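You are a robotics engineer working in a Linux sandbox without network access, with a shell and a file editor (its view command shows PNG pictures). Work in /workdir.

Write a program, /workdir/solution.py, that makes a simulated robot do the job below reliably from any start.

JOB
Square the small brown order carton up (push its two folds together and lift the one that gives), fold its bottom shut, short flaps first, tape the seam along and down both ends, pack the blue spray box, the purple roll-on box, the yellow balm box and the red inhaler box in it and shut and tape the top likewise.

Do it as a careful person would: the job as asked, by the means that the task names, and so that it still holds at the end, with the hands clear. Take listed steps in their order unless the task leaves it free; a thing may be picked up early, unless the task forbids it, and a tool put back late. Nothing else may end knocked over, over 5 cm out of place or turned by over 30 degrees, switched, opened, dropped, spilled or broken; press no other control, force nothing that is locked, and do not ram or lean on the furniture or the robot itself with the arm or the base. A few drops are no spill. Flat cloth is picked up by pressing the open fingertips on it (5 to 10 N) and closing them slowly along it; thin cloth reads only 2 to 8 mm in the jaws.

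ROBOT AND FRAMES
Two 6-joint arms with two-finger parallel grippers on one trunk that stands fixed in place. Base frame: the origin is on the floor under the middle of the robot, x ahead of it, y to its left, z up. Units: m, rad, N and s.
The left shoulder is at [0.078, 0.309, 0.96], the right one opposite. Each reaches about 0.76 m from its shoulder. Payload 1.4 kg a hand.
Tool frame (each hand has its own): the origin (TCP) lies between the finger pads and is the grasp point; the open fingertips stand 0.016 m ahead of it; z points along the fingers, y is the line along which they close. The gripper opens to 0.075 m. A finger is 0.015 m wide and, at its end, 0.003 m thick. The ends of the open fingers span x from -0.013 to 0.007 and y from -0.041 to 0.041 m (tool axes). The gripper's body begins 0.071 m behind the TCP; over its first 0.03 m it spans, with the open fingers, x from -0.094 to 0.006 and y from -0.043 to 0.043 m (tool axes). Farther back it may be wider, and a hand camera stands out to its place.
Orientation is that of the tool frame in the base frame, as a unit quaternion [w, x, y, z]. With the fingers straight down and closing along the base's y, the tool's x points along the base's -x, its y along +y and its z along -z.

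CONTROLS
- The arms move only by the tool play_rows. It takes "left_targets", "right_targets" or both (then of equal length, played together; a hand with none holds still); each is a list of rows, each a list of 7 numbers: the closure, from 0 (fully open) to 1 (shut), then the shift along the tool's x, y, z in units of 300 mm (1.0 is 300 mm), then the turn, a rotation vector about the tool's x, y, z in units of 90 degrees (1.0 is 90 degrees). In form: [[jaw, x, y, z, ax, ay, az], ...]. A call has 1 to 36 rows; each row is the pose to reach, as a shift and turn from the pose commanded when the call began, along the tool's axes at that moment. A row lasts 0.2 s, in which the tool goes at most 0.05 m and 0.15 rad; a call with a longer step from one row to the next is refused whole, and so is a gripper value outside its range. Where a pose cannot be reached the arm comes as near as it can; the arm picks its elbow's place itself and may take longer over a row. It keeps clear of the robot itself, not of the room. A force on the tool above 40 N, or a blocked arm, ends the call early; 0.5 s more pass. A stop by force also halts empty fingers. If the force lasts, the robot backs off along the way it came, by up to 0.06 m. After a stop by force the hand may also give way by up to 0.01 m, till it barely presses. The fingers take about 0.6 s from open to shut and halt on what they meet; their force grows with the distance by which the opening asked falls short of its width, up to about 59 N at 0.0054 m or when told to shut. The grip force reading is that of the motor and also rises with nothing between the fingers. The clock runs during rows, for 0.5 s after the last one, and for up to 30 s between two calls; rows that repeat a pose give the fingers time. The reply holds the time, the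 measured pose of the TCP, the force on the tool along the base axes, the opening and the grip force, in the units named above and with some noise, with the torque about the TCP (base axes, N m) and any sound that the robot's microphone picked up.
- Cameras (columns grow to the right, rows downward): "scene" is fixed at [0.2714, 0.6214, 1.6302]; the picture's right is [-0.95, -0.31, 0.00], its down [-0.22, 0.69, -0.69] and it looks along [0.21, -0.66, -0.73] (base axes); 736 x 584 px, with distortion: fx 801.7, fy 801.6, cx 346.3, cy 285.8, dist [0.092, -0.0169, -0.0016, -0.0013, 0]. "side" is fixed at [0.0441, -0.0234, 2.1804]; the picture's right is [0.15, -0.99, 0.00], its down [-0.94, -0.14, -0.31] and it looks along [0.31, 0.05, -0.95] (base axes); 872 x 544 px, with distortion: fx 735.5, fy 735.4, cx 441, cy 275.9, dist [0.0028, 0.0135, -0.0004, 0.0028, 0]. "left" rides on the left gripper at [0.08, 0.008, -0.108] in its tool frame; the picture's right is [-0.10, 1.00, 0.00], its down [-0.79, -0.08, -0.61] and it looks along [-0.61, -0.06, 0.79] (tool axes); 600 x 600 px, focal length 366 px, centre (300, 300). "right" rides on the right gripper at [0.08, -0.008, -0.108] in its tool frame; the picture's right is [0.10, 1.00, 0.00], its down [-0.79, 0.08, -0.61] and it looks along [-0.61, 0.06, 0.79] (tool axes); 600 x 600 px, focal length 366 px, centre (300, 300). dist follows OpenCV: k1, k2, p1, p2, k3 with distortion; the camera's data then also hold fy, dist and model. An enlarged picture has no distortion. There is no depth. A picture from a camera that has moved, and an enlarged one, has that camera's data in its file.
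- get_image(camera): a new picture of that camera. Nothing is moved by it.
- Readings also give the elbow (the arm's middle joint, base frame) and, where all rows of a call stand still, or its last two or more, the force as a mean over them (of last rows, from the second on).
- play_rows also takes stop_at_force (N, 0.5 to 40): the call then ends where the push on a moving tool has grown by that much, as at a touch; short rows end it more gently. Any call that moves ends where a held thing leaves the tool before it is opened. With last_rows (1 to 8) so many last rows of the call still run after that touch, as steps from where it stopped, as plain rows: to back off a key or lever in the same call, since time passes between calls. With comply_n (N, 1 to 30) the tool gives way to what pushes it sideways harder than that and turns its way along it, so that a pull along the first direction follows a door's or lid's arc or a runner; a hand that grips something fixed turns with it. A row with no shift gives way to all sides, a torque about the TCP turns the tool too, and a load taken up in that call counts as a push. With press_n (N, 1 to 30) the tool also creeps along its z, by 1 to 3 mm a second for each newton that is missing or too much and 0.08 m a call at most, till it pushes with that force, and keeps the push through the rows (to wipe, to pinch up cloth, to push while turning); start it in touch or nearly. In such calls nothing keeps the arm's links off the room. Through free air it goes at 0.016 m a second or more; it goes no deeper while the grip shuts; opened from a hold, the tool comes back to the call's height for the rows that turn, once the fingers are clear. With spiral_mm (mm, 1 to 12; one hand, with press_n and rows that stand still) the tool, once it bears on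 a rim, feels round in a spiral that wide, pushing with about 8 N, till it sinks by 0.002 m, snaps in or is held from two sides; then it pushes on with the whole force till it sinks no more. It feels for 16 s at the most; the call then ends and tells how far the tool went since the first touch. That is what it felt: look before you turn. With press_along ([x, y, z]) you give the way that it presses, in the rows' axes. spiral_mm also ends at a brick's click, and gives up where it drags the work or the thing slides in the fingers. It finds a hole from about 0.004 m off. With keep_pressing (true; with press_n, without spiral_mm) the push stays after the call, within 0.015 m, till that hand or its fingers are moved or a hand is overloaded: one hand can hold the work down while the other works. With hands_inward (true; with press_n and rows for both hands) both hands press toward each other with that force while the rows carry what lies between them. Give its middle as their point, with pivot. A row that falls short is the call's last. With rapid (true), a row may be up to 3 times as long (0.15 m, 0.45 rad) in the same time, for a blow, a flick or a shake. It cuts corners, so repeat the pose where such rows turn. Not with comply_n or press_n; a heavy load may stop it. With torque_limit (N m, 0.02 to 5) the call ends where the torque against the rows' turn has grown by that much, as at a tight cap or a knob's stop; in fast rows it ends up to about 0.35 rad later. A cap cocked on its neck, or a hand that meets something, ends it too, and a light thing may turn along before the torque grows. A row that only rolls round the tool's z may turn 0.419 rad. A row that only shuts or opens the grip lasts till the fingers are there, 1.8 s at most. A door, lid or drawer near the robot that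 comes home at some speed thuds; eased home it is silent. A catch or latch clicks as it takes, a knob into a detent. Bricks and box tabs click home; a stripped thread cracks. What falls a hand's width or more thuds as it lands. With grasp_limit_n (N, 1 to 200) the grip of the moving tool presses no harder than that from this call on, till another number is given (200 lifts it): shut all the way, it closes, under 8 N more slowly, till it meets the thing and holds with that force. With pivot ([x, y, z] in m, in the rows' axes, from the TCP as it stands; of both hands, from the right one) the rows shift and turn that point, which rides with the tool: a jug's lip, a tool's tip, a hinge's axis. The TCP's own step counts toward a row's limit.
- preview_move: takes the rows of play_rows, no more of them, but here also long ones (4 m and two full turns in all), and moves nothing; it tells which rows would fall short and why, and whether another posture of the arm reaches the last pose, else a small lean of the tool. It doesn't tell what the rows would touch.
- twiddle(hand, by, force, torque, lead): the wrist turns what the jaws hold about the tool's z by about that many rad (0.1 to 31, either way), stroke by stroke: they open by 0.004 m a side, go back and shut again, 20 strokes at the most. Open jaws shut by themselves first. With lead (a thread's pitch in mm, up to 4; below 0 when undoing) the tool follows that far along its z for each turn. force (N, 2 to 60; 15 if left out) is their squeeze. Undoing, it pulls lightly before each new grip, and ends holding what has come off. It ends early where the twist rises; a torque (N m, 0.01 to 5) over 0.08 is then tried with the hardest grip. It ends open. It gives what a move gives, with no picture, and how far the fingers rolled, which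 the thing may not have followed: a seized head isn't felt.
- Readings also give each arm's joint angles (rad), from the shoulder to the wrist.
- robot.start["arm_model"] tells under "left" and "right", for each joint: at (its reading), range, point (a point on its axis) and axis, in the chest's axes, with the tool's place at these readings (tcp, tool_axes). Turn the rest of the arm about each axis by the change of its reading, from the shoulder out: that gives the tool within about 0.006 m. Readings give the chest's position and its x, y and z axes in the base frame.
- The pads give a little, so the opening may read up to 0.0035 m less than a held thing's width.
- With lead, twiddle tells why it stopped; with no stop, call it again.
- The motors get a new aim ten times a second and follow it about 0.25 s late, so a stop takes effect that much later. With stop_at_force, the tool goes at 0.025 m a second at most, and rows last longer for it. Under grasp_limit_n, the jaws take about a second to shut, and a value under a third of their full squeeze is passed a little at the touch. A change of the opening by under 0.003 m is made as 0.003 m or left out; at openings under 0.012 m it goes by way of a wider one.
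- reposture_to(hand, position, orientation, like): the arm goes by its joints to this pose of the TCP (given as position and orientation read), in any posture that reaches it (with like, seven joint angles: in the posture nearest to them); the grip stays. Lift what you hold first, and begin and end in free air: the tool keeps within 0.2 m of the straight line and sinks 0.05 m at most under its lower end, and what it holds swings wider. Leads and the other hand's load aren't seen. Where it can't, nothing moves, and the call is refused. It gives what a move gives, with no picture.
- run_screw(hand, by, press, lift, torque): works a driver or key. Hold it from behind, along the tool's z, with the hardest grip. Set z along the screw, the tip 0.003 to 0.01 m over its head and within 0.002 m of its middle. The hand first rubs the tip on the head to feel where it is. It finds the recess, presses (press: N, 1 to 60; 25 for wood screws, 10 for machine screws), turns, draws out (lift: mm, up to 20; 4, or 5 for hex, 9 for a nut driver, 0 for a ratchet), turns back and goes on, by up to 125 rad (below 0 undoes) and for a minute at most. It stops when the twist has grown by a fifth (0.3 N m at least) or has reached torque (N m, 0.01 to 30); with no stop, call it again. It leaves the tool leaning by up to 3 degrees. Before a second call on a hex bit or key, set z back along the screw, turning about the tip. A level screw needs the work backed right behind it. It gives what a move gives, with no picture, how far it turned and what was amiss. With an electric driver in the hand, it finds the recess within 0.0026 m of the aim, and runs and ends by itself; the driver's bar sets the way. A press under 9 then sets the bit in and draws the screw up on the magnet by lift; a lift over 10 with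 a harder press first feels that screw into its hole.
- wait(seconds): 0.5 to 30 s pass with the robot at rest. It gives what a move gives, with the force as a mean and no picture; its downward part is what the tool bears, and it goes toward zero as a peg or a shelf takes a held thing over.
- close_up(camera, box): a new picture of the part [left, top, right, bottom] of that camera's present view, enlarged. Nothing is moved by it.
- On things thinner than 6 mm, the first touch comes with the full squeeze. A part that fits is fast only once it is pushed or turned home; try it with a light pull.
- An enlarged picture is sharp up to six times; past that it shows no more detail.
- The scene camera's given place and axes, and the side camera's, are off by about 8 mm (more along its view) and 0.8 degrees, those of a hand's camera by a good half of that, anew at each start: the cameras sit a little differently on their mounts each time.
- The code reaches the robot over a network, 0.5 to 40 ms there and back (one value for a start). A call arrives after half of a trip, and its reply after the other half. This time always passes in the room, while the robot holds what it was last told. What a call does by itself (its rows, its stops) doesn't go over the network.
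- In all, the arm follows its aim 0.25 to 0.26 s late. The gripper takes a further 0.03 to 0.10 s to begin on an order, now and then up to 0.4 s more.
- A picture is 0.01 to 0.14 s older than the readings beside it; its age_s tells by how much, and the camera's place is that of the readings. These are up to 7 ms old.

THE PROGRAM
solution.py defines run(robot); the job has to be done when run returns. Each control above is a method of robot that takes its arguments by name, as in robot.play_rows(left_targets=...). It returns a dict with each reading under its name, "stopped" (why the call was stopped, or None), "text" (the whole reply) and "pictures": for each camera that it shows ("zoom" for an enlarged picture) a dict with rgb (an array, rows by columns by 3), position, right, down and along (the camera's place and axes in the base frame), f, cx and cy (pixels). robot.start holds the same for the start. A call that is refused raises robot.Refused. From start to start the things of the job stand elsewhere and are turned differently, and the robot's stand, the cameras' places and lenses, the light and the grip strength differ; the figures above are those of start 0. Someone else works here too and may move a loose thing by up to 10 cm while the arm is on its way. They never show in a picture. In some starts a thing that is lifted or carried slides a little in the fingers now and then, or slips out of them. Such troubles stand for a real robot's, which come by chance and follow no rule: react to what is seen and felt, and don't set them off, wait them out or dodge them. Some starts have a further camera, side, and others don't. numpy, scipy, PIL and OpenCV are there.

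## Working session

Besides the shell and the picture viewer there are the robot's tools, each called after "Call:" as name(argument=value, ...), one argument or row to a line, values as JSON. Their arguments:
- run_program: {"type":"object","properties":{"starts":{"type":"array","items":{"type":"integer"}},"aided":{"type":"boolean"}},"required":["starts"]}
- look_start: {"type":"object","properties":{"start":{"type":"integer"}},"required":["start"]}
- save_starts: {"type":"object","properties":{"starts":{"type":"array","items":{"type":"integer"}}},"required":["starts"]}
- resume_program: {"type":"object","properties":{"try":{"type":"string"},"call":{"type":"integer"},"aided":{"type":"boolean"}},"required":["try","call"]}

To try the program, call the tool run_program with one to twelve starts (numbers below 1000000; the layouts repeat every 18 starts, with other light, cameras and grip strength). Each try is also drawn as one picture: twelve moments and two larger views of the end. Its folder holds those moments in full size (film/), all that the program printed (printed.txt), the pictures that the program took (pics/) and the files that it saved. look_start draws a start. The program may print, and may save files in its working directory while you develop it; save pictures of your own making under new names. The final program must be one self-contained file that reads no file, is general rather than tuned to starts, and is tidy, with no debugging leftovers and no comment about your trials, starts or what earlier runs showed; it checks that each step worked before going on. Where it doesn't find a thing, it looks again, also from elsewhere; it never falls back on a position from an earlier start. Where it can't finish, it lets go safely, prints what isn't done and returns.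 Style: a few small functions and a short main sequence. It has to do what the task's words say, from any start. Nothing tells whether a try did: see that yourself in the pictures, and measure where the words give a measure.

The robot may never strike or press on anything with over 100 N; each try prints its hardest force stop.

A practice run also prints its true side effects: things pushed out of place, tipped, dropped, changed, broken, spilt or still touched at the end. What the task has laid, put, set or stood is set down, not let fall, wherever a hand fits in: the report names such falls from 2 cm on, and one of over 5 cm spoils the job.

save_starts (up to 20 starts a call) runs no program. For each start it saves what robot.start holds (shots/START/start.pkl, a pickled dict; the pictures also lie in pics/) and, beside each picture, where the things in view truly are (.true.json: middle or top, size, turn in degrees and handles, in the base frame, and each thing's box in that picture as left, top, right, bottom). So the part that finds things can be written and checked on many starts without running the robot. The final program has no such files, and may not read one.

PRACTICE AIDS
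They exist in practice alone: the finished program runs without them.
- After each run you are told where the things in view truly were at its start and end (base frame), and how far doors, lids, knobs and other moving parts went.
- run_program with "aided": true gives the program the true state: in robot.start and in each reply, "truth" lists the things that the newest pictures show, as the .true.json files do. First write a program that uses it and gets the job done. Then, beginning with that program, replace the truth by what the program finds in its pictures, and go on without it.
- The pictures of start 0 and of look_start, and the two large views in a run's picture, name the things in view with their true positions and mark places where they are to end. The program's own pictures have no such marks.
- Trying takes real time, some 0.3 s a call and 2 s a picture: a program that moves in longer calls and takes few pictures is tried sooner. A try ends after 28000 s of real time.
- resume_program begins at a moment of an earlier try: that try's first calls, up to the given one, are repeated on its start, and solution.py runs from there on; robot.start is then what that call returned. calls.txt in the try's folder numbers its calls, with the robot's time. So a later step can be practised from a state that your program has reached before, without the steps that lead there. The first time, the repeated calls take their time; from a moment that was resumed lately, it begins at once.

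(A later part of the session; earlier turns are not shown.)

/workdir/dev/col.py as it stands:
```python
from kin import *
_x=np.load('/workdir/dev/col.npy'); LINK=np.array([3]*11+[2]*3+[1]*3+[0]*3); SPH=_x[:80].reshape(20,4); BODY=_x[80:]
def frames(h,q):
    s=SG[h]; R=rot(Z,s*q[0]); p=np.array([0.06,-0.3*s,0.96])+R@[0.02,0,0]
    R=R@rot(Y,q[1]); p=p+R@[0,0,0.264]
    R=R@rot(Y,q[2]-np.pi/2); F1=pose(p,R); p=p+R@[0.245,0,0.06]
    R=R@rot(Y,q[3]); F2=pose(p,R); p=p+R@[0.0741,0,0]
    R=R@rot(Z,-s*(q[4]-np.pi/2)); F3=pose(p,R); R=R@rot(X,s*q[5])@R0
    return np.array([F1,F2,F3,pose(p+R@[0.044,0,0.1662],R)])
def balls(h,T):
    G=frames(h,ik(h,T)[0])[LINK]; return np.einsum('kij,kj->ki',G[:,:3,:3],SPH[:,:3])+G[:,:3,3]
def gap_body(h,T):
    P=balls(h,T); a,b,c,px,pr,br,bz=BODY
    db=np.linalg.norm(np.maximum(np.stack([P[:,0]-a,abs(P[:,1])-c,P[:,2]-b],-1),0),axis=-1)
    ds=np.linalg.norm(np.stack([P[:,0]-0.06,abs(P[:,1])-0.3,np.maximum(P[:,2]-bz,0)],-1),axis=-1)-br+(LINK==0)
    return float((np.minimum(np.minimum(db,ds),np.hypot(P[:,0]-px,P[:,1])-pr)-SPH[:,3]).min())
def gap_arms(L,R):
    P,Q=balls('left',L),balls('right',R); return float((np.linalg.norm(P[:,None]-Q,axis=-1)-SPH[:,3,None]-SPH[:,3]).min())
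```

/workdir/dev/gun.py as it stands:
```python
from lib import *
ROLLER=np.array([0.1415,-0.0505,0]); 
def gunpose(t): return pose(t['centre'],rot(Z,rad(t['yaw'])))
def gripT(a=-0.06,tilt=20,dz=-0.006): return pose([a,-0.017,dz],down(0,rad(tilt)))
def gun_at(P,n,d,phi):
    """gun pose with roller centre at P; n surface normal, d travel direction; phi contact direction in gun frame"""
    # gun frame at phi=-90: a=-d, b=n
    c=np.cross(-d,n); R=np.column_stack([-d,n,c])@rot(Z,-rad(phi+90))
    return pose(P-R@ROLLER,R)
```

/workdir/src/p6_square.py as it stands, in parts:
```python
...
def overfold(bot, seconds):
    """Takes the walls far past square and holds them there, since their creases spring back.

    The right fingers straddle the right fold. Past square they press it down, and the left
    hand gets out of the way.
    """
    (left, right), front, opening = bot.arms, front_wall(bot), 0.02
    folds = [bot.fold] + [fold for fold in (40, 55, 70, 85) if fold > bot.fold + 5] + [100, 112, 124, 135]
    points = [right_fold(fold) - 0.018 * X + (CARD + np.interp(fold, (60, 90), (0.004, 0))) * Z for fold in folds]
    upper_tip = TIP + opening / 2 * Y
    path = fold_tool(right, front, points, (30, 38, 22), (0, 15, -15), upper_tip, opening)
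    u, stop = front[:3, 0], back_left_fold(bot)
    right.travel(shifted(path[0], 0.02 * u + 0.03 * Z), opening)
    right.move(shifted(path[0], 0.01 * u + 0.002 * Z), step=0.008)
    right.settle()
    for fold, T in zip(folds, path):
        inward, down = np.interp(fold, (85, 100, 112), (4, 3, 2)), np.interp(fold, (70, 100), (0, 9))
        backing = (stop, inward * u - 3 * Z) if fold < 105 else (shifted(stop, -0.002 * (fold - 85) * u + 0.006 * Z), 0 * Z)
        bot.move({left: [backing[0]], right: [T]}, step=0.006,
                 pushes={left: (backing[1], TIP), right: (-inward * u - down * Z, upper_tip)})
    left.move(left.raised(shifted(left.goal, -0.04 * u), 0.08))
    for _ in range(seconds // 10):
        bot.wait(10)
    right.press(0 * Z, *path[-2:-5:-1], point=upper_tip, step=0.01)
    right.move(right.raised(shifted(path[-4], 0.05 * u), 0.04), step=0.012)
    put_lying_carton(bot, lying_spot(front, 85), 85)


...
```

Call:
resume_program(
  try="063_start3",
  call=350,
  aided=true,
)

```text
start 3: the program ran to its end; ended at 585 s after 78 calls; force stops 0; side effects: none; picture: runs/064_start3/film.png
truly, at the start (base frame, m): small brown order carton middle [0.395, -0.147, 0.742], turned -108.0 degrees; blue spray box middle [0.285, 0.301, 0.757], turned 43.0 degrees; small brown order carton inside top [0.35, -0.133, 0.818], turned -108.0 degrees; purple roll-on box middle [0.448, 0.285, 0.757], turned -118.0 degrees; yellow balm box middle [0.401, 0.141, 0.757], turned 2.0 degrees; red inhaler box middle [0.385, 0.06, 0.781], turned 4.0 degrees; small brown order carton left bottom flap middle [0.319, -0.097, 0.748], turned to 0.0 degrees (shut 90.0, open 0.0); small brown order carton front bottom flap middle [0.308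, -0.12, 0.742], turned to 0.0 degrees (shut 90.0, open 0.0); small brown order carton left wall middle [0.403, -0.124, 0.748], turned to 2.0 degrees (shut 90.0, open 0.0); small brown order carton back bottom flap middle [0.262, -0.262, 0.751], turned to 0.0 degrees (shut 90.0, open 0.0); small brown order carton right bottom flap middle [0.258, -0.287, 0.744], turned to -0.0 degrees (shut 90.0, open 0.0); small brown order carton back wall middle [0.349, -0.29, 0.751], turned to 178.0 degrees (shut 90.0, open 0.0); small brown order carton left top flap middle [0.486, -0.15, 0.748], turned to 0.0 degrees (shut 90.0, open 0.0); small brown order carton front top flap middle [0.482, -0.175, 0.742], turned to 0.0 degrees (shut 90.0, open 0.0); small brown order carton right wall middle [0.342, -0.314, 0.744], turned to 2.0 degrees (shut 90.0, open 0.0); carton leaflet middle [0.638, 0.12, 0.873], turned -90.0 degrees
truly, at the end (base frame, m): small brown order carton middle [0.368, -0.143, 0.742], turned -101.0 degrees; blue spray box middle [0.567, -0.183, 0.781], turned 0.0 degrees; small brown order carton inside top [0.322, -0.134, 0.818], turned -101.0 degrees; purple roll-on box middle [0.568, -0.254, 0.781], turned 180.0 degrees; yellow balm box middle [0.562, -0.319, 0.781], turned 0.0 degrees; red inhaler box middle [0.57, -0.392, 0.781], turned 1.0 degrees; small brown order carton back wall middle [0.369, -0.136, 0.895], turned to 87.4 degrees (shut 90.0, open 0.0); small brown order carton right wall middle [0.349, -0.24, 0.819], turned to 92.6 degrees (shut 90.0, open 0.0); small brown order carton back top flap middle [0.459, -0.154, 0.895], turned to 0.0 degrees (shut 90.0, open 0.0); small brown order carton back bottom flap middle [0.28, -0.119,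 0.895], turned to 0.0 degrees (shut 90.0, open 0.0); small brown order carton right top flap middle [0.435, -0.257, 0.818], turned to -0.0 degrees (shut 90.0, open 0.0); small brown order carton right bottom flap middle [0.263, -0.223, 0.818], turned to -0.0 degrees (shut 90.0, open 0.0); small brown order carton left wall middle [0.388, -0.04, 0.819], turned to 92.6 degrees (shut 90.0, open 0.0); small brown order carton left top flap middle [0.474, -0.057, 0.819], turned to 0.0 degrees (shut 90.0, open 0.0); small brown order carton left bottom flap middle [0.303, -0.023, 0.819], turned to 0.0 degrees (shut 90.0, open 0.0); carton leaflet middle [0.638, 0.12, 0.873], turned -90.0 degrees
truly, parts that move: small brown order carton left bottom flap turns from 90 (shut) to 0 (open) degrees: 0 at the start, 0 to 0 on the way, 0 at the end; small brown order carton front bottom flap turns from 90 (shut) to 0 (open) degrees: 0 at the start, 0 to 0.5 on the way, 0.4 at the end; small brown order carton left wall turns from 90 (shut) to 0 (open) degrees: 2 at the start, 2 to 135 on the way, 92.6 at the end; small brown order carton back bottom flap turns from 90 (shut) to 0 (open) degrees: 0 at the start, 0 to 0 on the way, 0 at the end; small brown order carton right bottom flap turns from 90 (shut) to 0 (open) degrees: -0 at the start, -0 to -0 on the way, -0 at the end; small brown order carton back wall turns from 90 (shut) to 0 (open) degrees: 178 at the start, 45 to 178 on the way, 87.4 at the end; small brown order carton left top flap turns from 90 (shut) to 0 (open) degrees: 0 at the start, 0 to 0 on the way, 0 at the end; small brown order carton front top flap turns from 90 (shut) to 0 (open) degrees: 0 at the start, 0 to 0.2 on the way, 0.2 at the end
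10 true 10.3 0 D 0.344 373  l e[2 1 3][ 0 -0 0] F[-0 21 6] op0.0 | r e[-0 5 1][ 2 1 -1] F[ -5 -19 -2] op0.0
20 true 21.0 0 D 0.341 375  l e[ 1 -2 2][ 0 -0 -0] F[-2 19 6] op0.0 | r e[3 2 2][ 1 -0 -1] F[ -4 -16  0] op0.0
30 true 31.1 0 D 0.337 377  l e[ 2 -1 2][ 0 -0 -0] F[-1 15 5] op0.0 | r e[2 1 2][ 1 -0 -1] F[ -3 -12  2] op0.0
45 true 47.4 0 D 0.322 379  l e[ 2 -1 1][ 0 -0 -0] F[-4 12 7] op0.0 | r e[2 2 3][ 1 -0 -0] F[-3 -9 3] op0.0
60 true 64.3 None D 0.301 381  l e[ 3 -0 1][ 0 -0 0] F[-3 11 7] op0.0 | r e[2 5 3][ 2 -0 -0] F[-1 -7 1] op0.0
45 true 46.5 1 D 0.325 383  l e[4 0 1][ 0 -0 0] F[-2 6 6] op0.0 | r e[1 1 2][ 0 -0 -0] F[ 0 -3 5] op0.0
  389 lying: fold 20.9 (true 20.9) err [-2. -6. -0.] at [   0.358   -0.2   -101.31 ]
== state o1 call 389 t=520
21 true 20.7 0 D 0.337 402  l e[3 7 1][-0 1 1] F[-3 12 9] op0.0 | r e[-2 6 3][ 2 1 -1] F[ 3 -8 -0] op20.4
40 true 39.8 0 D 0.325 404  l e[3 7 1][0 1 1] F[-3 11 9] op0.0 | r e[-0 5 2][ 2 0 -0] F[-1 -2 -4] op20.0
55 true 55.1 0 D 0.307 406  l e[3 6 1][-0 1 1] F[-2 11 9] op0.0 | r e[-0 5 3][ 1 0 -0] F[-2 -3 -3] op20.0
70 true 70.6 0 D 0.285 408  l e[3 6 1][-0 1 1] F[-2 11 9] op0.0 | r e[-0 5 5][ 2 -0 0] F[-0 -3 -2] op20.0
85 true 86.7 1 D 0.257 410  l e[3 6 1][-0 1 1] F[-3 12 8] op0.0 | r e[1 6 6][ 2 -0 -0] F[-2 -3 2] op20.0
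100 true 102.8 1 D 0.224 412  l e[3 6 1][-0 1 1] F[-5 10 9] op0.0 | r e[1 8 5][ 2 -0 0] F[-5 0 10] op19.6
112 true 116.3 0 D 0.224 414  l e[-4 -3 -5][-0 1 -0] F[ 2 -3 -4] op0.0 | r e[ 2 11 2][ 3 -0 0] F[-1 1 8] op19.6
124 true 135.0 0 D 0.214 416  l e[-3 -1 -5][-0 1 -0] F[-2 -1 -4] op0.0 | r e[ -3  3 -10][-0 1 0] F[1 0 6] op19.6
135 true 135.0 0 D 0.221 418  l e[-1 -2 -4][ 0 0 -0] F[-3 -1 -1] op0.0 | r e[-6 -7 6][-0 1 -0] F[-4 -9 19] op20.0
  428 lying: fold 92.3 (true 92.6) err [-0. -5. -1.] at [   0.369   -0.145 -101.664]
done 5 square the carton real 107s
== state 6 call 428 t=585
```

```bash
cd /workdir && sed -i 's/np.interp(fold, (70, 100), (0, 9))/np.interp(fold, (70, 100, 112, 135), (0, 9, 8, 2))/' src/p6_square.py; cat dev/ops.py; for r in 044 047 048; do echo "#### $r"; cat runs/${r}_start3/solution.py | cut -c1-300; cat runs/${r}_start3/printed.txt | cut -c1-170; done
```

```text
from lib import *
def chuck(c,u,pitch,beta=rad(62),half=0.1035):
    w=np.cross(Z,u); m=w*np.cos(pitch)-Z*np.sin(pitch)
    return tip(c-half*u,aim(u*np.sin(beta)+m*np.cos(beta),x=-u*np.cos(beta)+m*np.sin(beta)))
def yawv(a): return np.array([np.cos(rad(a)),np.sin(rad(a)),0])
from col import *
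def hd(deg,pitch): return down(rad(deg),rad(90-pitch))
class Top:
    """mouth of the standing carton: c centre at short-hinge height, seam heading"""
    def __init__(s,c,head): s.c=np.array(c,float); s.h=head; s.d=yawv(head); s.n=yawv(head-90)
    def P(s,a,n,z): return s.c+a*s.d+n*s.n+z*Z
    def short(s,sg,ang,r,out=0.002):
        a=rad(ang); return s.P(sg*(0.1-r*np.sin(a)+out*np.cos(a)),0,r*np.cos(a)+out*np.sin(a))
    def long(s,sg,ang,r,out=0.002,a0=0):
        a=rad(ang); return s.P(a0,sg*(0.075-r*np.sin(a)+out*np.cos(a)),0.004+r*np.cos(a)+out*np.sin(a))
#### 044
import sys; sys.path.insert(0,'/workdir/dev')
from ops import *
from solid import *
c=np.array([0.401,-0.074,0.918]); t=Top(c,90)
def SL(a,r=0.04,out=0.004): return tip(t.short(1,a,r,out)+0.02*t.n,hd(-90,25))
def HO(a,z,n=-0.03): return tip(t.P(a+0.012,n,z),hd(0,76))
def FL(beta,r,out=0.004): return tip(t.long(1,beta,r,out,a0=0.06),hd(-106,22))
def run(robot):
    b=Bot(robot); b.restore('035_start3','y')
    def see(tag,name=None):
        b.show(tag); b.zoom('scene',c,0.16,name); b.state()
    b.go(left=SL(40,0.05,0.015),right=shift(b.want['right'],0.05*Z-0.03*Y))
    b.jmove(right=HO(-0.06,0.1),jaws={'right':0.0}); b.track(left=[SL(70),SL(95,0.035,-0.008)],v=0.008); b.track(right=HO(-0.024,0.065),n=2); see('pre'); b.pic('right','r0')
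    b.track(right=HO(-0.024,0.016),v=0.008); b.track(right=HO(0,0.016),v=0.008,n=2); see('dn'); b.go(right=HO(0,-0.008),v=0.005); see('hold','b'); b.pic('right','r1')
    b.relax('left'); b.go(left=shift(SL(95),0.04*Z+0.08*Y),v=0.015); see('off'); b.dump('x')
    b.go(left=shift(FL(0,0.068,0.025),0.06*Y)); b.track(left=FL(0,0.068,0.02),n=2); see('edge','c')
    for be,r,o in ((0,0.068,0),(15,0.064,-0.006),(30,0.06,-0.008),(50,0.056,-0.008),(70,0.052,-0.008),(90,0.05,-0.015)):
        b.go(left=FL(be,r,o),v=0.006); see(be,'d' if be==30 else 'e' if be==90 else None)
    b.dump('y')
if __name__=='__main__':
    for nm,L,R in [('a',SL(95,0.035),HO(0,0)),('b',SL(95),HO(-0.024,0.065))]+[(be,FL(be,0.06,0.02),HO(0,0)) for be in (0,30,50,70,90)]:
        print(nm,round(ik('left',L)[1],2),round(ik('right',R)[1],2),round(gap_body('right',R),3),round(dist(solid('left',L),solid('right',R,0.075)),3))
    print(ik('right',HO(-0.06,0.1))[1])
204 pre l e[ 9 -4 17][-2 -3 -0] F[ 0 -0 6] op0.0 | r e[ 1 2 -2][ 0 -0 -0] F[1 1 3] op75.1
  T  [0.477, -0.076, 0.869] 90.0 90 lbf60 lw88 rbf88 rw88
209 dn l e[ 9 -4 17][-2 -3 -0] F[-1 -1 6] op0.0 | r e[ 2 -3 1][-1 -0 -0] F[-5 -7 -2] op75.1
  T  [0.478, -0.076, 0.869] 89.0 90 lbf78 lw87 rbf88 rw87
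211 hold l e[ 6 -3 8][-1 -2 -0] F[ 0 -1 3] op0.0 | r e[2 1 2][ 0 -1 -0] F[ 4 -1 7] op75.1
  T  [0.478, -0.076, 0.869] 89.0 90 lbf100 lw88 rbf102 rw88
214 off l e[ 5 -1 -1][ 1 -0 1] F[-0 -1 -4] op0.0 | r e[2 1 1][ 0 -1 -0] F[2 0 6] op75.1
  T  [0.478, -0.076, 0.869] 89.0 90 lbf101 lw88 rbf104 rw88
== state x call 215
Traceback (most recent call last):
  File "solution.py", line 16, in run
    b.go(left=shift(FL(0,0.068,0.025),0.06*Y)); b.track(left=FL(0,0.068,0.02),n=2); see('edge','c')
    ~~~~^^^^^^^^^^^^^^^^^^^^^^^^^^^^^^^^^^^^^^
  File "/workdir/dev/lib.py", line 77, in go
    return s.play(paths,jaws,**kw)
           ~~~~~~^^^^^^^^^^^^^^^^^
  File "/workdir/dev/lib.py", line 70, in play
    if worst[h][0]<-0.02: raise RuntimeError(f'reach {h} {worst[h]}')
                          ^^^^^^^^^^^^^^^^^^^^^^^^^^^^^^^^^^^^^^^^^^^
RuntimeError: reach left (np.float64(-0.3550137691020441), array([ 0.2189,  1.1587,  0.2402,  1.8909,  0.3885, -1.7307]))
#### 047
import sys; sys.path.insert(0,'/workdir/dev')
from ops import *
from solid import *
c=np.array([0.401,-0.072,0.918]); t=Top(c,89)
def HO(a,z,n=-0.038): return tip(Top([0.401,-0.074,0.918],90).P(a+0.012,n,z),hd(0,76))
def PI(beta,a=0.087,dz=0):
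    H=t.P(0,0.075,0.004); T=pose(t.P(a,0.0768,0.004+0.055),hd(-91,15)); R=rot(t.d,-rad(beta))
    return pose(H+R@(T[:3,3]-H)+dz*Z,R@T[:3,:3])
def RP(z): return HO(-0.055,z,0.024)
def NF(beta,r,dz=0):
    return tip(t.long(-1,beta,r,0.004,a0=0.065)+dz*Z,hd(-88,30),(0,-0.025,0.016))
def run(robot):
    b=Bot(robot); b.restore('044_start3','x')
    def see(tag,name=None):
        b.show(tag); b.zoom('scene',c,0.16,name); b.state()
    b.go(right=HO(0,-0.003),v=0.003)
    b.go(left=PI(0,0.13),jl=0.4); b.track(left=PI(0),n=2,v=0.01); b.go(jl=1)
    b.go(left=[PI(be,dz=-0.004) for be in (10,25,40,55,68)],v=0.006,w=0.06); see('rolled','a')
    b.go(right=[HO(0,0.03,-0.045),HO(0,0.055,-0.04)],v=0.01); b.go(right=RP(0.055),jr=1); b.track(right=RP(0.045),n=2); see('up','b')
    b.go(right=RP(0.016),v=0.005); see('press')
    b.go(jl=0.8); b.relax('left'); b.go(left=PI(68,0.15),v=0.01); see('out','c')
    b.go(right=RP(-0.016),v=0.006); see('flat','d'); b.dump('x')
    b.jmove(left=shift(NF(0,0.066),0.07*Z-0.01*X+0.03*Y),jaws={'left':1/3}); b.track(left=shift(NF(0,0.066),-0.015*X),n=2); see('near','e')
    for be,r in ((15,0.064),(35,0.06),(60,0.055),(80,0.052)):
        b.go(left=NF(be,r),v=0.006); see(be)
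    b.track(left=NF(90,0.05,0.005),v=0.006); b.go(left=NF(90,0.05,-0.022),v=0.006); see('hold','f')
    b.relax('right'); b.go(right=RP(0.06),v=0.01); see('free','g')
    b.dump('y')
if __name__=='__main__':
    for nm,L,R,ol,orr in [(be,PI(be),HO(0,0),0.004,0.075) for be in (0,25,52,68)]+[('up',PI(68),HO(0,0.055,-0.04),0.004,0.075),('p',PI(68),RP(0.055),0,0),('p',PI(68),RP(0.016),0,0)]+[(be,NF(be,0.055),RP(0),0.05,0) for be in (0,45,90)]:
        print(nm,round(ik('left',L)[1],2),round(ik('right',R)[1],2),round(gap_body('left',L),3),round(dist(solid('left',L,ol),solid('right',R,orr)),3))
221 rolled l e[-3 1 -0][-0 1 -0] F[2 0 4] op2.6 | r e[4 4 5][ 1 -2 -0] F[4 3 4] op75.1
  T  [0.474, -0.074, 0.869] 89.0 90 fbf68 lbf94 lw88 rbf96 rw88
226 up l e[-2 1 -1][-0 0 0] F[1 0 5] op2.6 | r e[ 1 6 -3][2 0 0] F[2 2 0] op0.0
  T  [0.476, -0.073, 0.87] 90.0 90 fbf68 lbf89 lw88 rbf87 rw88
228 press l e[-3 1 -2][0 0 0] F[2 1 4] op2.6 | r e[-1 2 17][ 1 -1 0] F[5 3 8] op0.0
  T  [0.476, -0.073, 0.869] 90.0 90 fbf69 lbf89 lw88 rbf88 rw88
231 out l e[ 2 -0 1][ 0 -0 1] F[ 4 -3 -5] op14.4 | r e[-0 3 16][ 1 -1 0] F[4 2 7] op0.0
  T  [0.477, -0.072, 0.869] 90.0 90 fbf70 lbf89 lw88 rbf88 rw88
233 flat l e[ 1 -1 1][ 0 -0 0] F[ 4 -3 -4] op14.4 | r e[-1 3 24][ 1 -1 0] F[ 2 2 15] op0.0
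  T  [0.48, -0.072, 0.869] 90.0 90 fbf90 ftf4 lbf90 lw87 rbf90 rw87
== state x call 234
237 near l e[ 4 -3 1][-0 -0 0] F[2 1 3] op49.6 | r e[-0 3 24][ 1 -1 0] F[ 2 2 14] op0.0
  T  [0.481, -0.072, 0.869] 90.0 90 fbf90 ftf4 lbf90 lw87 rbf90 rw87
239 15 l e[-5 -3 2][-1 -0 -0] F[-8 1 -2] op49.6 | r e[ 3 3 24][ 1 -2 0] F[ 2 2 14] op0.0
  T  [0.484, -0.072, 0.869] 90.0 90 fbf90 ftf6 lbf90 lw88 rbf90 rw88
241 35 l e[-10 -6  7][-2 1 -1] F[-8 2 0] op49.6 | r e[10 3 24][ 1 -4 -0] F[ 1 1 11] op0.0
  T  [0.492, -0.072, 0.868] 90.0 89 bbf5 fbf90 ftf12 lbf90 lw88 rbf90 rw88
243 60 l e[-17 -6 10][-2 3 -2] F[-9 2 1] op49.6 | r e[15 5 24][ 2 -5 -0] F[-1 -0 8] op0.0
  T  [0.499, -0.074, 0.867] 87.0 89 bbf4 fbf90 ftf13 lbf90 lw88 rbf90 rw88
245 80 l e[-18 -7 11][-2 3 -3] F[-2 -0 5] op50.0 | r e[16 6 24][ 2 -5 -0] F[-1 0 8] op0.0
  T  [0.503, -0.075, 0.867] 85.0 89 bbf3 fbf90 ftf13 lbf90 lw88 rbf90 rw88
248 hold l e[-4 -7 20][-3 -1 -2] F[-3 4 11] op50.3 | r e[22 8 24][ 2 -7 -0] F[ 1 -1 7] op0.0
  T  [0.513, -0.08, 0.867] 80.0 89 fbf90 lbf90 lw91 rbf90 rw91
250 free l e[10 -7 15][-2 -4 -1] F[-2 0 6] op49.6 | r e[ 3 -0 3][ 1 -1 -0] F[-7 -3 -5] op0.0
  T  [0.522, -0.097, 0.869] 73.0 90 fbf51 ftf3 lbf85 lw92 rbf90 rw92
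== state y call 251
#### 048
import sys; sys.path.insert(0,'/workdir/dev')
from ops import *
from solid import *
c=np.array([0.403,-0.072,0.918]); t=Top(c,90)
def HO(a,z,n=-0.038): return tip(Top([0.401,-0.074,0.918],90).P(a+0.012,n,z),hd(0,76))
def PI(beta,a=0.087,dz=0,s=-1):
    H=t.P(0,s*0.075,0.004); T=pose(t.P(a,s*0.0768,0.004+0.055),hd(-90,15)); R=rot(t.d,-s*rad(beta))
    return pose(H+R@(T[:3,3]-H)+dz*Z,R@T[:3,:3])
def RP(z): return HO(-0.055,z,0.024)
def NF(beta,r,dz=0):
    return tip(t.long(-1,beta,r,0.004,a0=0.05)+dz*Z,hd(-88,35),(0,-0.02,0.016))
def run(robot):
    b=Bot(robot); b.restore('047_start3','x')
    def see(tag,name=None):
        b.show(tag); b.zoom('scene',c,0.16,name); b.state()
    b.jmove(left=PI(0,0.15),jaws={'left':0.4}); b.track(left=PI(0),n=2,v=0.01); b.go(jl=1); see('shut')
    b.go(left=[PI(be,dz=-0.003) for be in (10,25,40,55,68)],v=0.006,w=0.06); see('rolled','a'); b.call('wait',seconds=5)
    b.go(left=[PI(be) for be in (55,42)],v=0.01); b.go(jl=0.7); b.relax('left'); b.go(left=PI(42,0.15),v=0.01); see('out','b')
    b.go(left=shift(NF(35,0.06),0.06*Z-0.015*X+0.05*Y),jl=0.47); b.track(left=shift(NF(35,0.06),-0.012*X+0.008*Z),n=2); see('near','c')
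    for be,r in ((50,0.058),(70,0.055)):
        b.go(left=NF(be,r),v=0.006); see(be)
    b.track(left=NF(90,0.055,0.005),v=0.006); b.go(left=NF(90,0.055,-0.026),v=0.006); see('hold','d')
    b.relax('right'); b.go(right=RP(0.06),v=0.01); see('free','e')
    b.dump('y')
if __name__=='__main__':
    for nm,L,R,ol,orr in [(be,PI(be),RP(0),0.004,0) for be in (0,25,52,68)]+[('o',PI(0,0.15),RP(0),0.04,0),('o',PI(42,0.15),RP(0),0.04,0)]+[(be,NF(be,0.055),RP(0),0.05,0) for be in (35,90)]:
        print(nm,round(ik('left',L)[1],2),round(ik('right',R)[1],2),round(gap_body('left',L),3),round(dist(solid('left',L,ol),solid('right',R,orr)),3))
238 shut l e[ 2 -1 -0][ 0 -0 0] F[-2 3 -1] op2.6 | r e[-0 3 24][ 2 -1 0] F[ 2 2 14] op0.0
  T  [0.481, -0.072, 0.869] 90.0 90 fbf90 ftf4 lbf90 lw87 rbf90 rw87
240 rolled l e[ 8 -2 9][-1 -6 1] F[-4 2 2] op2.6 | r e[ 6 3 24][ 1 -3 -0] F[-1 0 13] op0.0
  T  [0.487, -0.072, 0.868] 91.0 90 bbf60 fbf90 ftf8 lbf90 lw88 rbf90 rw88
245 out l e[ 5 -1 -2][ 1 -1 0] F[-7 -2 0] op22.6 | r e[ 6 3 24][ 1 -3 0] F[ 0 0 12] op0.0
  T  [0.487, -0.072, 0.868] 91.0 90 bbf34 fbf90 ftf7 lbf90 lw88 rbf90 rw88
249 near l e[ 3 -1 1][-0 -0 0] F[1 1 3] op39.6 | r e[ 6 3 24][ 1 -3 0] F[ 0 0 12] op0.0
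  T  [0.487, -0.072, 0.868] 91.0 90 bbf34 fbf90 ftf7 lbf90 lw88 rbf90 rw88
251 50 l e[-4 -0 1][-0 1 -0] F[-7 3 -1] op39.6 | r e[ 6 3 24][ 1 -3 0] F[-1 0 12] op0.0
  T  [0.487, -0.072, 0.868] 91.0 90 bbf39 fbf90 ftf7 lbf90 lw88 rbf90 rw88
253 70 l e[-6 -3 11][-1 1 -1] F[-3 1 6] op39.6 | r e[ 7 3 24][ 1 -3 -0] F[ 0 0 11] op0.0
  T  [0.488, -0.072, 0.868] 91.0 90 bbf51 fbf90 ftf8 lbf90 lw88 rbf90 rw88
256 hold l e[ 12 -13 25][-5 -5 -2] F[-1 -0 10] op39.6 | r e[ 8 3 24][ 1 -3 -0] F[-1 -0 12] op0.0
  T  [0.489, -0.072, 0.868] 91.0 90 bbf90 fbf90 ftf9 lbf90 lw88 rbf90 rw88
258 free l e[ 16 -14 26][-5 -7 -2] F[ 0 -1 9] op39.6 | r e[2 0 3][ 1 -1 0] F[-8 -3 -4] op0.0
  T  [0.483, -0.072, 0.869] 91.0 90 bbf90 fbf83 ftf4 lbf90 lw88 rbf90 rw88
== state y call 259
```

```bash
cd /workdir && for r in 049 051 054 056; do echo "#### $r"; cat runs/${r}_start3/solution.py | cut -c1-330; cat runs/${r}_start3/printed.txt | cut -c1-190 | tail -22; done; ls dev; cat dev/t5.py | cut -c1-260
```

```text
#### 049
import sys; sys.path.insert(0,'/workdir/dev')
from t5 import *
from ops import *
from solid import *
G0=pose([0.449,-0.521,0.769],rot(Z,rad(10))); G1=pose([0.449,-0.521,0.769],rot(Z,rad(45)))
gn=grip(0,10); gr=grip(1,0)
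def run(robot):
    b=Bot(robot); b.restore('048_start3','y')
    def gs(tag):
        b.show(tag,['right']); b.pic('scene'); t=b.tr.get('red tape gun'); print('  gun',t and (t['centre'],t['yaw'],t['tilt'],t['foot_top_z']))
    b.go(right=shift(b.want['right'],-0.1*Y+0.02*Z)); b.jmove(right=shift(G0@gn,0.1*Z),jaws={'right':0}); b.track(right=shift(G0@gn,0.04*Z),n=2); b.go(right=G0@gn,v=0.01); b.go(jr=1); gs('grip')
    b.go(right=[shift(G0@gn,0.006*Z),shift(G1@gn,0.006*Z),G1@gn],v=0.01,w=0.06); gs('turn'); b.go(jr=0); b.go(right=shift(G1@gn,0.12*Z))
    b.jmove(right=shift(G1@gr,0.12*Z)); b.track(right=shift(G1@gr,0.05*Z),n=2); b.pic('right','r'); b.go(right=G1@gr,v=0.01); b.go(jr=1); gs('grip')
    b.load['right']=(4.0,np.array([0.085,0,0]))
    b.go(right=shift(G1@gr,0.12*Z),v=0.01); gs('lift'); b.pic('side','s'); b.dump('y')
if __name__=='__main__':
    for T in (G0@gn,G1@gn,G1@gr,shift(G1@gr,0.12*Z),shift(G1@gn,0.12*Z)): print(ik('right',T))
    c=np.array([0.406,-0.072,0]); d=yawv(91)
    for tau in (0,10,25):
        print(tau,[(round(ik('right',gun_on(P,d,g)@grip(1,tau))[1],2),round(gap_body('right',gun_on(P,d,g)@grip(1,tau)),3)) for P,g in path(c,d,0.9255)])
265 grip r e[ 8 -5 9][-1 -2 0] F[ 1 -2 4] op21.8
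  gun ([0.448, -0.516, 0.769], 14.0, 0, [0.74, 0.798])
267 turn r e[ 9 -2 10][-2 -2 -0] F[-5 4 2] op21.8
  gun ([0.452, -0.52, 0.769], 49.0, 1, [0.739, 0.8])
276 grip r e[ 5 -5 3][-1 -1 -1] F[-1 -0 2] op21.8
  gun ([0.446, -0.515, 0.769], 48.0, 0, [0.74, 0.799])
278 lift r e[ 6 -4 -5][-0 -1 -1] F[ 2 -0 -7] op21.8
  gun ([0.446, -0.516, 0.878], 49.0, 1, [0.847, 0.909])
== state y call 280
#### 051
import sys; sys.path.insert(0,'/workdir/dev')
from t5 import *
from ops import *
from solid import *
c=np.array([0.406,-0.072,0.9255]); d=yawv(91); gr=pose([0.003,-0.005,0],rot(Z,rad(-7)))@pose([0,0,0.009])@grip(1,0)
def W(out,dep,g): return gun_on(c-(0.1035+0.012+out)*d-dep*Z,d,g)@gr
def run(robot):
    b=Bot(robot); b.restore('049_start3','y')
    def see(tag,name=None,cam='side'):
        b.show(tag); b.zoom(cam,c-0.1*d,0.12,name); b.state(); t=b.now.get('red tape gun'); print('  gun',t and (t['centre'],t['yaw'],t['tilt'],t['foot_top_z']),[(k,v) for k,v in b.now.items() if 'tape' in k and 'gun' not in k])
    T=tip(c+0.05*d-0.003*X-0.003*Z,rot(Y,rad(3))@hd(-88,35)); b.relax('left'); b.press('left',-20*Z,T=T,n=5); 
    b.go(right=shift(b.want['right'],0.08*Z)); b.jmove(right=W(0.07,0.0,85)); b.track(right=W(0.025,0.035,85),n=3,v=0.01); see('pre','a'); print((b.want['right']@inv(gr))[:3,3]); b.dump('x')
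    for o in (0.005,-0.01,-0.025):
        b.go(right=W(o,0.035,85),v=0.005); see(o,'b' if o==-0.025 else None)
    b.go(right=W(-0.025,0.005,85),v=0.005); see('up','c')
    b.go(right=W(0.03,0.005,85),v=0.005); see('off','d')
if __name__=='__main__':
    T=W(0.025,0.035,85); G=T@inv(grip(1,0)); print(G[:3,3],np.degrees(np.arcsin(-G[2,0])),ik('right',T)[1])
286 pre l e[ 1 1 -1][ 0 -0 1] F[-3 0 15] op39.6 | r e[ 1 -1 -0][ 0 0 -0] F[ 1 0 -0] op21.8
  T  [0.482, -0.072, 0.869] 91.0 90 bbf90 btf3 fbf90 ftf3 lbf90 lw88 rbf90 rw88
  gun ([0.41, -0.254, 1.028], -99.0, 89, [0.87, 1.186]) []
[ 0.4091 -0.2504  1.0359]
== state x call 287
288 0.005 l e[ 2 1 -1][ 0 -0 1] F[-4 0 15] op39.6 | r e[-2 -2 1][ 0 -1 0] F[-2 -3 -6] op21.8
  T  [0.482, -0.072, 0.869] 91.0 90 bbf90 btf3 fbf90 ftf3 lbf90 lw88 rbf90 rw88
  gun ([0.407, -0.235, 1.029], -88.0, 90, [0.872, 1.187]) []
290 -0.01 l e[ 2 1 -1][ 0 -0 1] F[-3 1 16] op39.6 | r e[-2 -5 -4][-1 -0 -1] F[-4 -6 -8] op21.8
  T  [0.482, -0.072, 0.869] 91.0 90 bbf90 btf3 fbf90 ftf3 lbf90 lw88 rbf90 rw88
  gun ([0.406, -0.224, 1.025], -93.0, 90, [0.866, 1.184]) []
292 -0.025 l e[ 2 1 -1][ 0 -0 1] F[-3 0 16] op39.6 | r e[ -2 -11 -7][-2 0 -2] F[-3 -5 -7] op21.8
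  T  [0.482, -0.072, 0.869] 91.0 90 bbf90 btf3 fbf90 ftf3 lbf90 lw88 rbf90 rw88
  gun ([0.405, -0.218, 1.023], -96.0, 89, [0.863, 1.184]) []
294 up l e[ 2 1 -1][ 1 -0 0] F[-4 1 16] op39.6 | r e[ -3 -13 -1][-2 -1 -2] F[ 2 -2 -10] op21.8
  T  [0.482, -0.072, 0.869] 91.0 90 bbf90 btf3 fbf90 ftf3 lbf90 lw88 rbf90 rw88
  gun ([0.405, -0.219, 1.058], -88.0, 90, [0.898, 1.218]) []
296 off l e[ 2 1 -1][ 1 -0 1] F[-3 1 16] op39.6 | r e[-4 -4 10][-1 -2 -0] F[ 4 3 -2] op21.8
  T  [0.482, -0.072, 0.869] 91.0 90 bbf90 btf3 fbf90 ftf3 lbf90 lw88 rbf90 rw88
  gun ([0.408, -0.261, 1.069], -68.0, 92, [0.91, 1.228]) []
#### 054
import sys; sys.path.insert(0,'/workdir/dev')
from t5 import *
from ops import *
from solid import *
c=np.array([0.406,-0.072,0.9255]); d=yawv(91); gr=pose([0.009,-0.005,0],rot(Z,rad(-6)))@pose([0,0,0.004])@grip(1,0); AT=(inv(gr)@np.r_[ROLLER,1])[:3]
def W(a,z,g): return gun_on(c+a*d+z*Z,d,g)@gr
E=0.1155
def run(robot):
    b=Bot(robot); b.restore('051_start3','x')
    def see(tag,name=None,cam='side'):
        b.show(tag); b.zoom(cam,c,0.12,name); t=b.now.get('red tape gun'); b.state(str(t and (t['centre'],t['foot_top_z'])))
    b.press('left',-20*Z-4*d)
    b.go(right=W(-E,-0.04,83),v=0.005); b.press('right',6*d,AT); see('press')
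    b.go(right=W(-E,0.0,83),v=0.004); see('up')
    b.press('right',3*d,AT,T=W(-E+0.004,0.012,83)); see('edge','a'); b.press('right',-3*Z+2*d,AT,T=W(-0.085,0.014,80)); see('top','b')
    b.press('right',-7*Z+2*d,AT,T=W(-0.06,0.012,80),n=4); b.go(right=W(0.0,0.012,80),v=0.005); see('mid','c'); b.dump('x')
    b.press('left',0*Z); T=b.want['left']; b.go(left=[shift(T,0.03*Z+0.02*d),shift(T,0.06*Z+0.12*d)]); b.jmove(left=pose([0.42,0.4,1.05],hd(0,60))); see('left off')
    b.go(right=W(0.085,0.012,45),v=0.005,w=0.04); see('end','d'); b.dump('y')
    b.press('right',-2*Z,AT,T=W(0.105,0.01,42)); see('corner'); b.press('right',-1*Z,AT,T=W(E,-0.005,40)); see('over','e','scene')
    b.go(right=W(E-0.003,-0.045,40),v=0.003); see('down','f','scene')
    b.go(right=W(E+0.05,-0.045,40),v=0.005); see('away','g','scene'); b.pic('left','l')
if __name__=='__main__':
    L=tip(c+0.05*d,hd(-88,35))
    for a,z,g in ((-E,-.04,83),(0,.012,80),(.085,.012,45),(E,-.045,40),(E+.05,-.045,40)):
        T=W(a,z,g); print(round(ik('right',T)[1],2),round(gap_body('right',T),3),round(dist(solid('left',L,0.04),solid('right',T,0.02)),3),round(dist(solid('left',pose([0.42,0.4,1.05],hd(0,60)),0.04),solid('right',T,0.02)),3))
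  T ([0.414, -0.209, 1.081], [0.922, 1.24]) [0.482, -0.072, 0.869] 91.0 90 bbf90 btf3 fbf90 ftf3 lbf90 lw88 rbf90 rw88
296 top l e[ 2 -3 -0][ 0 -0 -0] F[-2 1 15] op39.6 | r e[-3 8 8][ 4 -2 3] F[-3 -4 -4] op21.8
  T ([0.415, -0.175, 1.083], [0.921, 1.244]) [0.482, -0.072, 0.869] 91.0 90 bbf90 btf3 fbf90 ftf3 lbf90 lw88 rbf90 rw88
   NOTE 298 ['heard: rip']
   NOTE 299 ['heard: rip, rip']
299 mid l e[ 2 -3 -1][ 0 -1 -0] F[-2 1 14] op39.6 | r e[-2 4 7][ 3 -1 1] F[-1 -5 0] op21.8
  T ([0.414, -0.097, 1.083], [0.921, 1.246]) [0.482, -0.072, 0.869] 91.0 90 bbf90 btf3 fbf90 ftf3 lbf90 lw88 rbf90 rw88
== state x call 300
303 left off l e[ 1 -2 2][ 0 -0 -1] F[ 0 -0 -4] op39.6 | r e[-2 5 8][ 3 -1 1] F[-1 -4 1] op21.8
  T ([0.414, -0.096, 1.083], [0.921, 1.246]) [0.482, -0.072, 0.869] 91.0 90 bbf90 fbf90 ftf3 lbf90 lw88 rbf90 rw88
306 end l e[-0 0 4][ 0 -0 0] F[ 0 -0 -4] op39.6 | r e[-2 4 9][ 5 -1 2] F[-2 -9 -1] op21.8
  T ([0.416, 0.081, 1.074], [0.918, 1.23]) [0.482, -0.072, 0.869] 91.0 90 bbf90 fbf90 lbf90 lw88 rbf90 rw88
== state y call 307
308 corner l e[-0 0 4][ 0 -0 0] F[ 1 -0 -3] op39.6 | r e[-2 -1 4][ 3 -1 1] F[ -3 -10 -6] op21.8
  T ([0.416, 0.103, 1.064], [0.914, 1.215]) [0.481, -0.073, 0.869] 91.0 90 bbf90 fbf90 lbf90 rbf90 rw88
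   NOTE 310 ['heard: snap']
310 over l e[0 0 4][ 0 -0 0] F[ 0 0 -4] op39.6 | r e[-3 -4 14][ 2 -1 0] F[ -4 -12 -3] op21.8
  T ([0.415, 0.115, 1.058], [0.911, 1.204]) [0.481, -0.073, 0.869] 91.0 90 bbf90 fbf90 lbf90 rbf90 rw88
312 down l e[0 1 4][ 0 -1 0] F[ 1 -1 -2] op39.6 | r e[-1 -3 11][ 1 -1 -0] F[ 0 2 -2] op21.8
  T ([0.414, 0.113, 1.016], [0.871, 1.16]) [0.481, -0.083, 0.869] 91.0 90 bbf90 fbf90 lbf90 rbf90 rw88
314 away l e[0 1 5][ 0 -1 0] F[ 1 -1 -3] op39.6 | r e[ 0 -5 12][ 2 -1 -1] F[ -4 -14 -5] op21.8
  T ([0.418, 0.163, 1.014], [0.869, 1.16]) [0.481, -0.083, 0.869] 91.0 90 bbf90 fbf90 lbf90 rbf90 rw88
#### 056
import sys; sys.path.insert(0,'/workdir/dev')
from t5 import *
from ops import *
from solid import *
c=np.array([0.406,-0.072,0.9255]); d=yawv(91); n=yawv(1); gr=pose([0.009,-0.005,0],rot(Z,rad(-6)))@pose([0,0,0.004])@grip(1,0); AT=(inv(gr)@np.r_[ROLLER,1])[:3]
off=np.zeros(3)
def W(a,z,g): return gun_on(c+a*d+z*Z+off,d,g)@gr
E=0.1155
def run(robot):
    b=Bot(robot); b.restore('054_start3','x')
    def see(tag,name=None,cam='side'):
        b.zoom(cam,c+0.03*d,0.12,name); t=b.now.get('red tape gun'); k=b.now.get('carton')
        G,g=true_gun(t); p=(G@np.r_[ROLLER,1])[:3]-c; off[:]-=0.7*n*(p@n)
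        print(b.n,tag,'roller a%.0f n%.0f z%.0f g%.0f'%(p@d*1000,p@n*1000,p[2]*1000,g),'F',b.F('right').round(0),k and k['centre'])
    b.press('left',0*Z); T=b.want['left']; b.go(left=[shift(T,0.03*Z+0.02*d),shift(T,0.06*Z+0.12*d)]); b.jmove(left=pose([0.42,0.4,1.05],hd(0,60)))
    see('0'); b.press('right',-12*Z+2*d,AT)
    for a,g in ((0.02,75),(0.04,62),(0.06,50),(0.08,42)):
        b.go(right=W(a,0.012,g),v=0.004,w=0.03); see('top')
    b.dump('x',off=off)
    b.press('right',-6*Z+2*d,AT,T=W(0.098,0.01,38),n=5); see('corner'); b.press('right',-3*Z+2*d,AT,T=W(0.108,0.004,38)); see('over','a','scene')
    for z in (-0.008,-0.02,-0.035,-0.05):
        b.press('right',-3*Z,AT,T=W(0.112,z,36),n=4); see('down','b','scene')
    b.go(right=W(0.108,-0.05,60),v=0.005,w=0.03); see('tilt','c','scene')
    b.go(right=W(E+0.05,-0.05,50),v=0.005); see('away','d','scene'); b.pic('left','l')
304 0 roller a5 n9 z10 g81 F [-1. -4.  1.] [0.482, -0.072, 0.869]
307 top roller a17 n9 z10 g75 F [-1. -5.  6.] [0.483, -0.072, 0.869]
   NOTE 308 ['heard: rip, rip']
309 top roller a43 n6 z11 g63 F [-1. -6.  6.] [0.482, -0.072, 0.869]
   NOTE 310 ['heard: rip']
311 top roller a63 n5 z10 g51 F [-1. -8.  5.] [0.482, -0.072, 0.869]
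   NOTE 312 ['heard: rip, rip']
313 top roller a84 n3 z10 g43 F [-0. -9.  6.] [0.482, -0.072, 0.869]
== state x call 313
315 corner roller a110 n1 z9 g41 F [ -2. -10.  -1.] [0.482, -0.064, 0.874]
317 over roller a125 n-1 z-9 g42 F [ -2. -10.  -6.] [0.482, -0.073, 0.869]
319 down roller a114 n-4 z-16 g37 F [ -4. -10.  -4.] [0.482, -0.075, 0.869]
321 down roller a116 n-4 z-27 g37 F [ 0.  1. -1.] [0.482, -0.076, 0.869]
323 down roller a113 n-2 z-41 g37 F [ 0.  0. -0.] [0.482, -0.076, 0.869]
325 down roller a112 n-1 z-54 g36 F [-1.  1. -2.] [0.482, -0.076, 0.869]
327 tilt roller a100 n-2 z-66 g58 F [ 2.  8. -5.] [0.482, -0.096, 0.869]
   NOTE 328 ['heard: snap']
329 away roller a161 n5 z-60 g50 F [ -3. -12.  -5.] [0.482, -0.096, 0.869]
__pycache__
c2.py
c3.py
c4.py
cal1.py
col.npy
col.py
d1.py
d2.py
d3.py
fit.py
fitcol.py
gun.py
k1.py
kin.py
lay.py
lib.py
m.py
mock.py
ops.py
s1.py
s2.py
solid.py
sph.py
t2.py
t3.py
t4.py
t5.py
t6.py
t7.py
t_lay.py
t_reach1.py
vis.py
from gun import *
from ops import yawv
from col import *
def gun_on(P,d,gam): return gun_at(P,Z,d,gam-90)
def grip(rev,tau,a=-0.06):
    return pose([a,-0.017,-0.006],rot(Y,-rad(tau))@down(np.pi*rev))
def path(c,d,zt,g0=85,g1=45):
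    L=0.1035+0.012
    return [(c-L*d+(zt-0.045)*Z,g0),(c-L*d+(zt+0.012)*Z,g0-10),(c+(zt+0.012)*Z,60),(c+L*d+(zt+0.012)*Z,g1),(c+L*d+(zt-0.045)*Z,g1-5),(c+L*d+(zt-0.045)*Z,g1+10)]
if __name__=='__main__':
  for rev,tau in ((0,20),(0,40),(0,55),(1,0),(1,25)):
    print('rev',rev,'tau',tau); G=grip(rev,tau)
    for x in (0.36,0.42,0.48,0.54):
        row=''
        for y in (0.05,-0.05,-0.15,-0.25,-0.35):
            ok=[]
            for h in range(-180,180,10):
                m=min(ik('right',gun_on(P,yawv(h),g)@G)[1] for zt in (0.925,0.85) for P,g in path(np.array([x,y,0]),yawv(h),zt))
                if m>0.02: ok.append(h)
            runs=[]
            for h in ok:
                if runs and runs[-1][1]==h-10: runs[-1][1]=h
                else: runs.append([h,h])
            row+='%-22s'%(' '.join('%d..%d'%tuple(r) for r in runs) or '-')
        print('  ',x,row)
def true_gun(t):
    e=np.array(t['handles'][0])-t['centre']; h=yawv(t['yaw']); g=np.arctan2(e[2],-(e@h))+rad(10.9); a=np.cos(g)*h-np.sin(g)*Z
    b=np.sin(g)*h+np.cos(g)*Z; c=np.cross(a,b); r=np.arcsin(np.clip(np.cos(rad(t['tilt']))/max(np.cos(g),0.2),-1,1)); b=b*np.cos(r)+c*np.sin(-r)*np.sign(1)
    return pose(t['centre'],np.column_stack([a,b,np.cross(a,b)])),np.degrees(g)
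```

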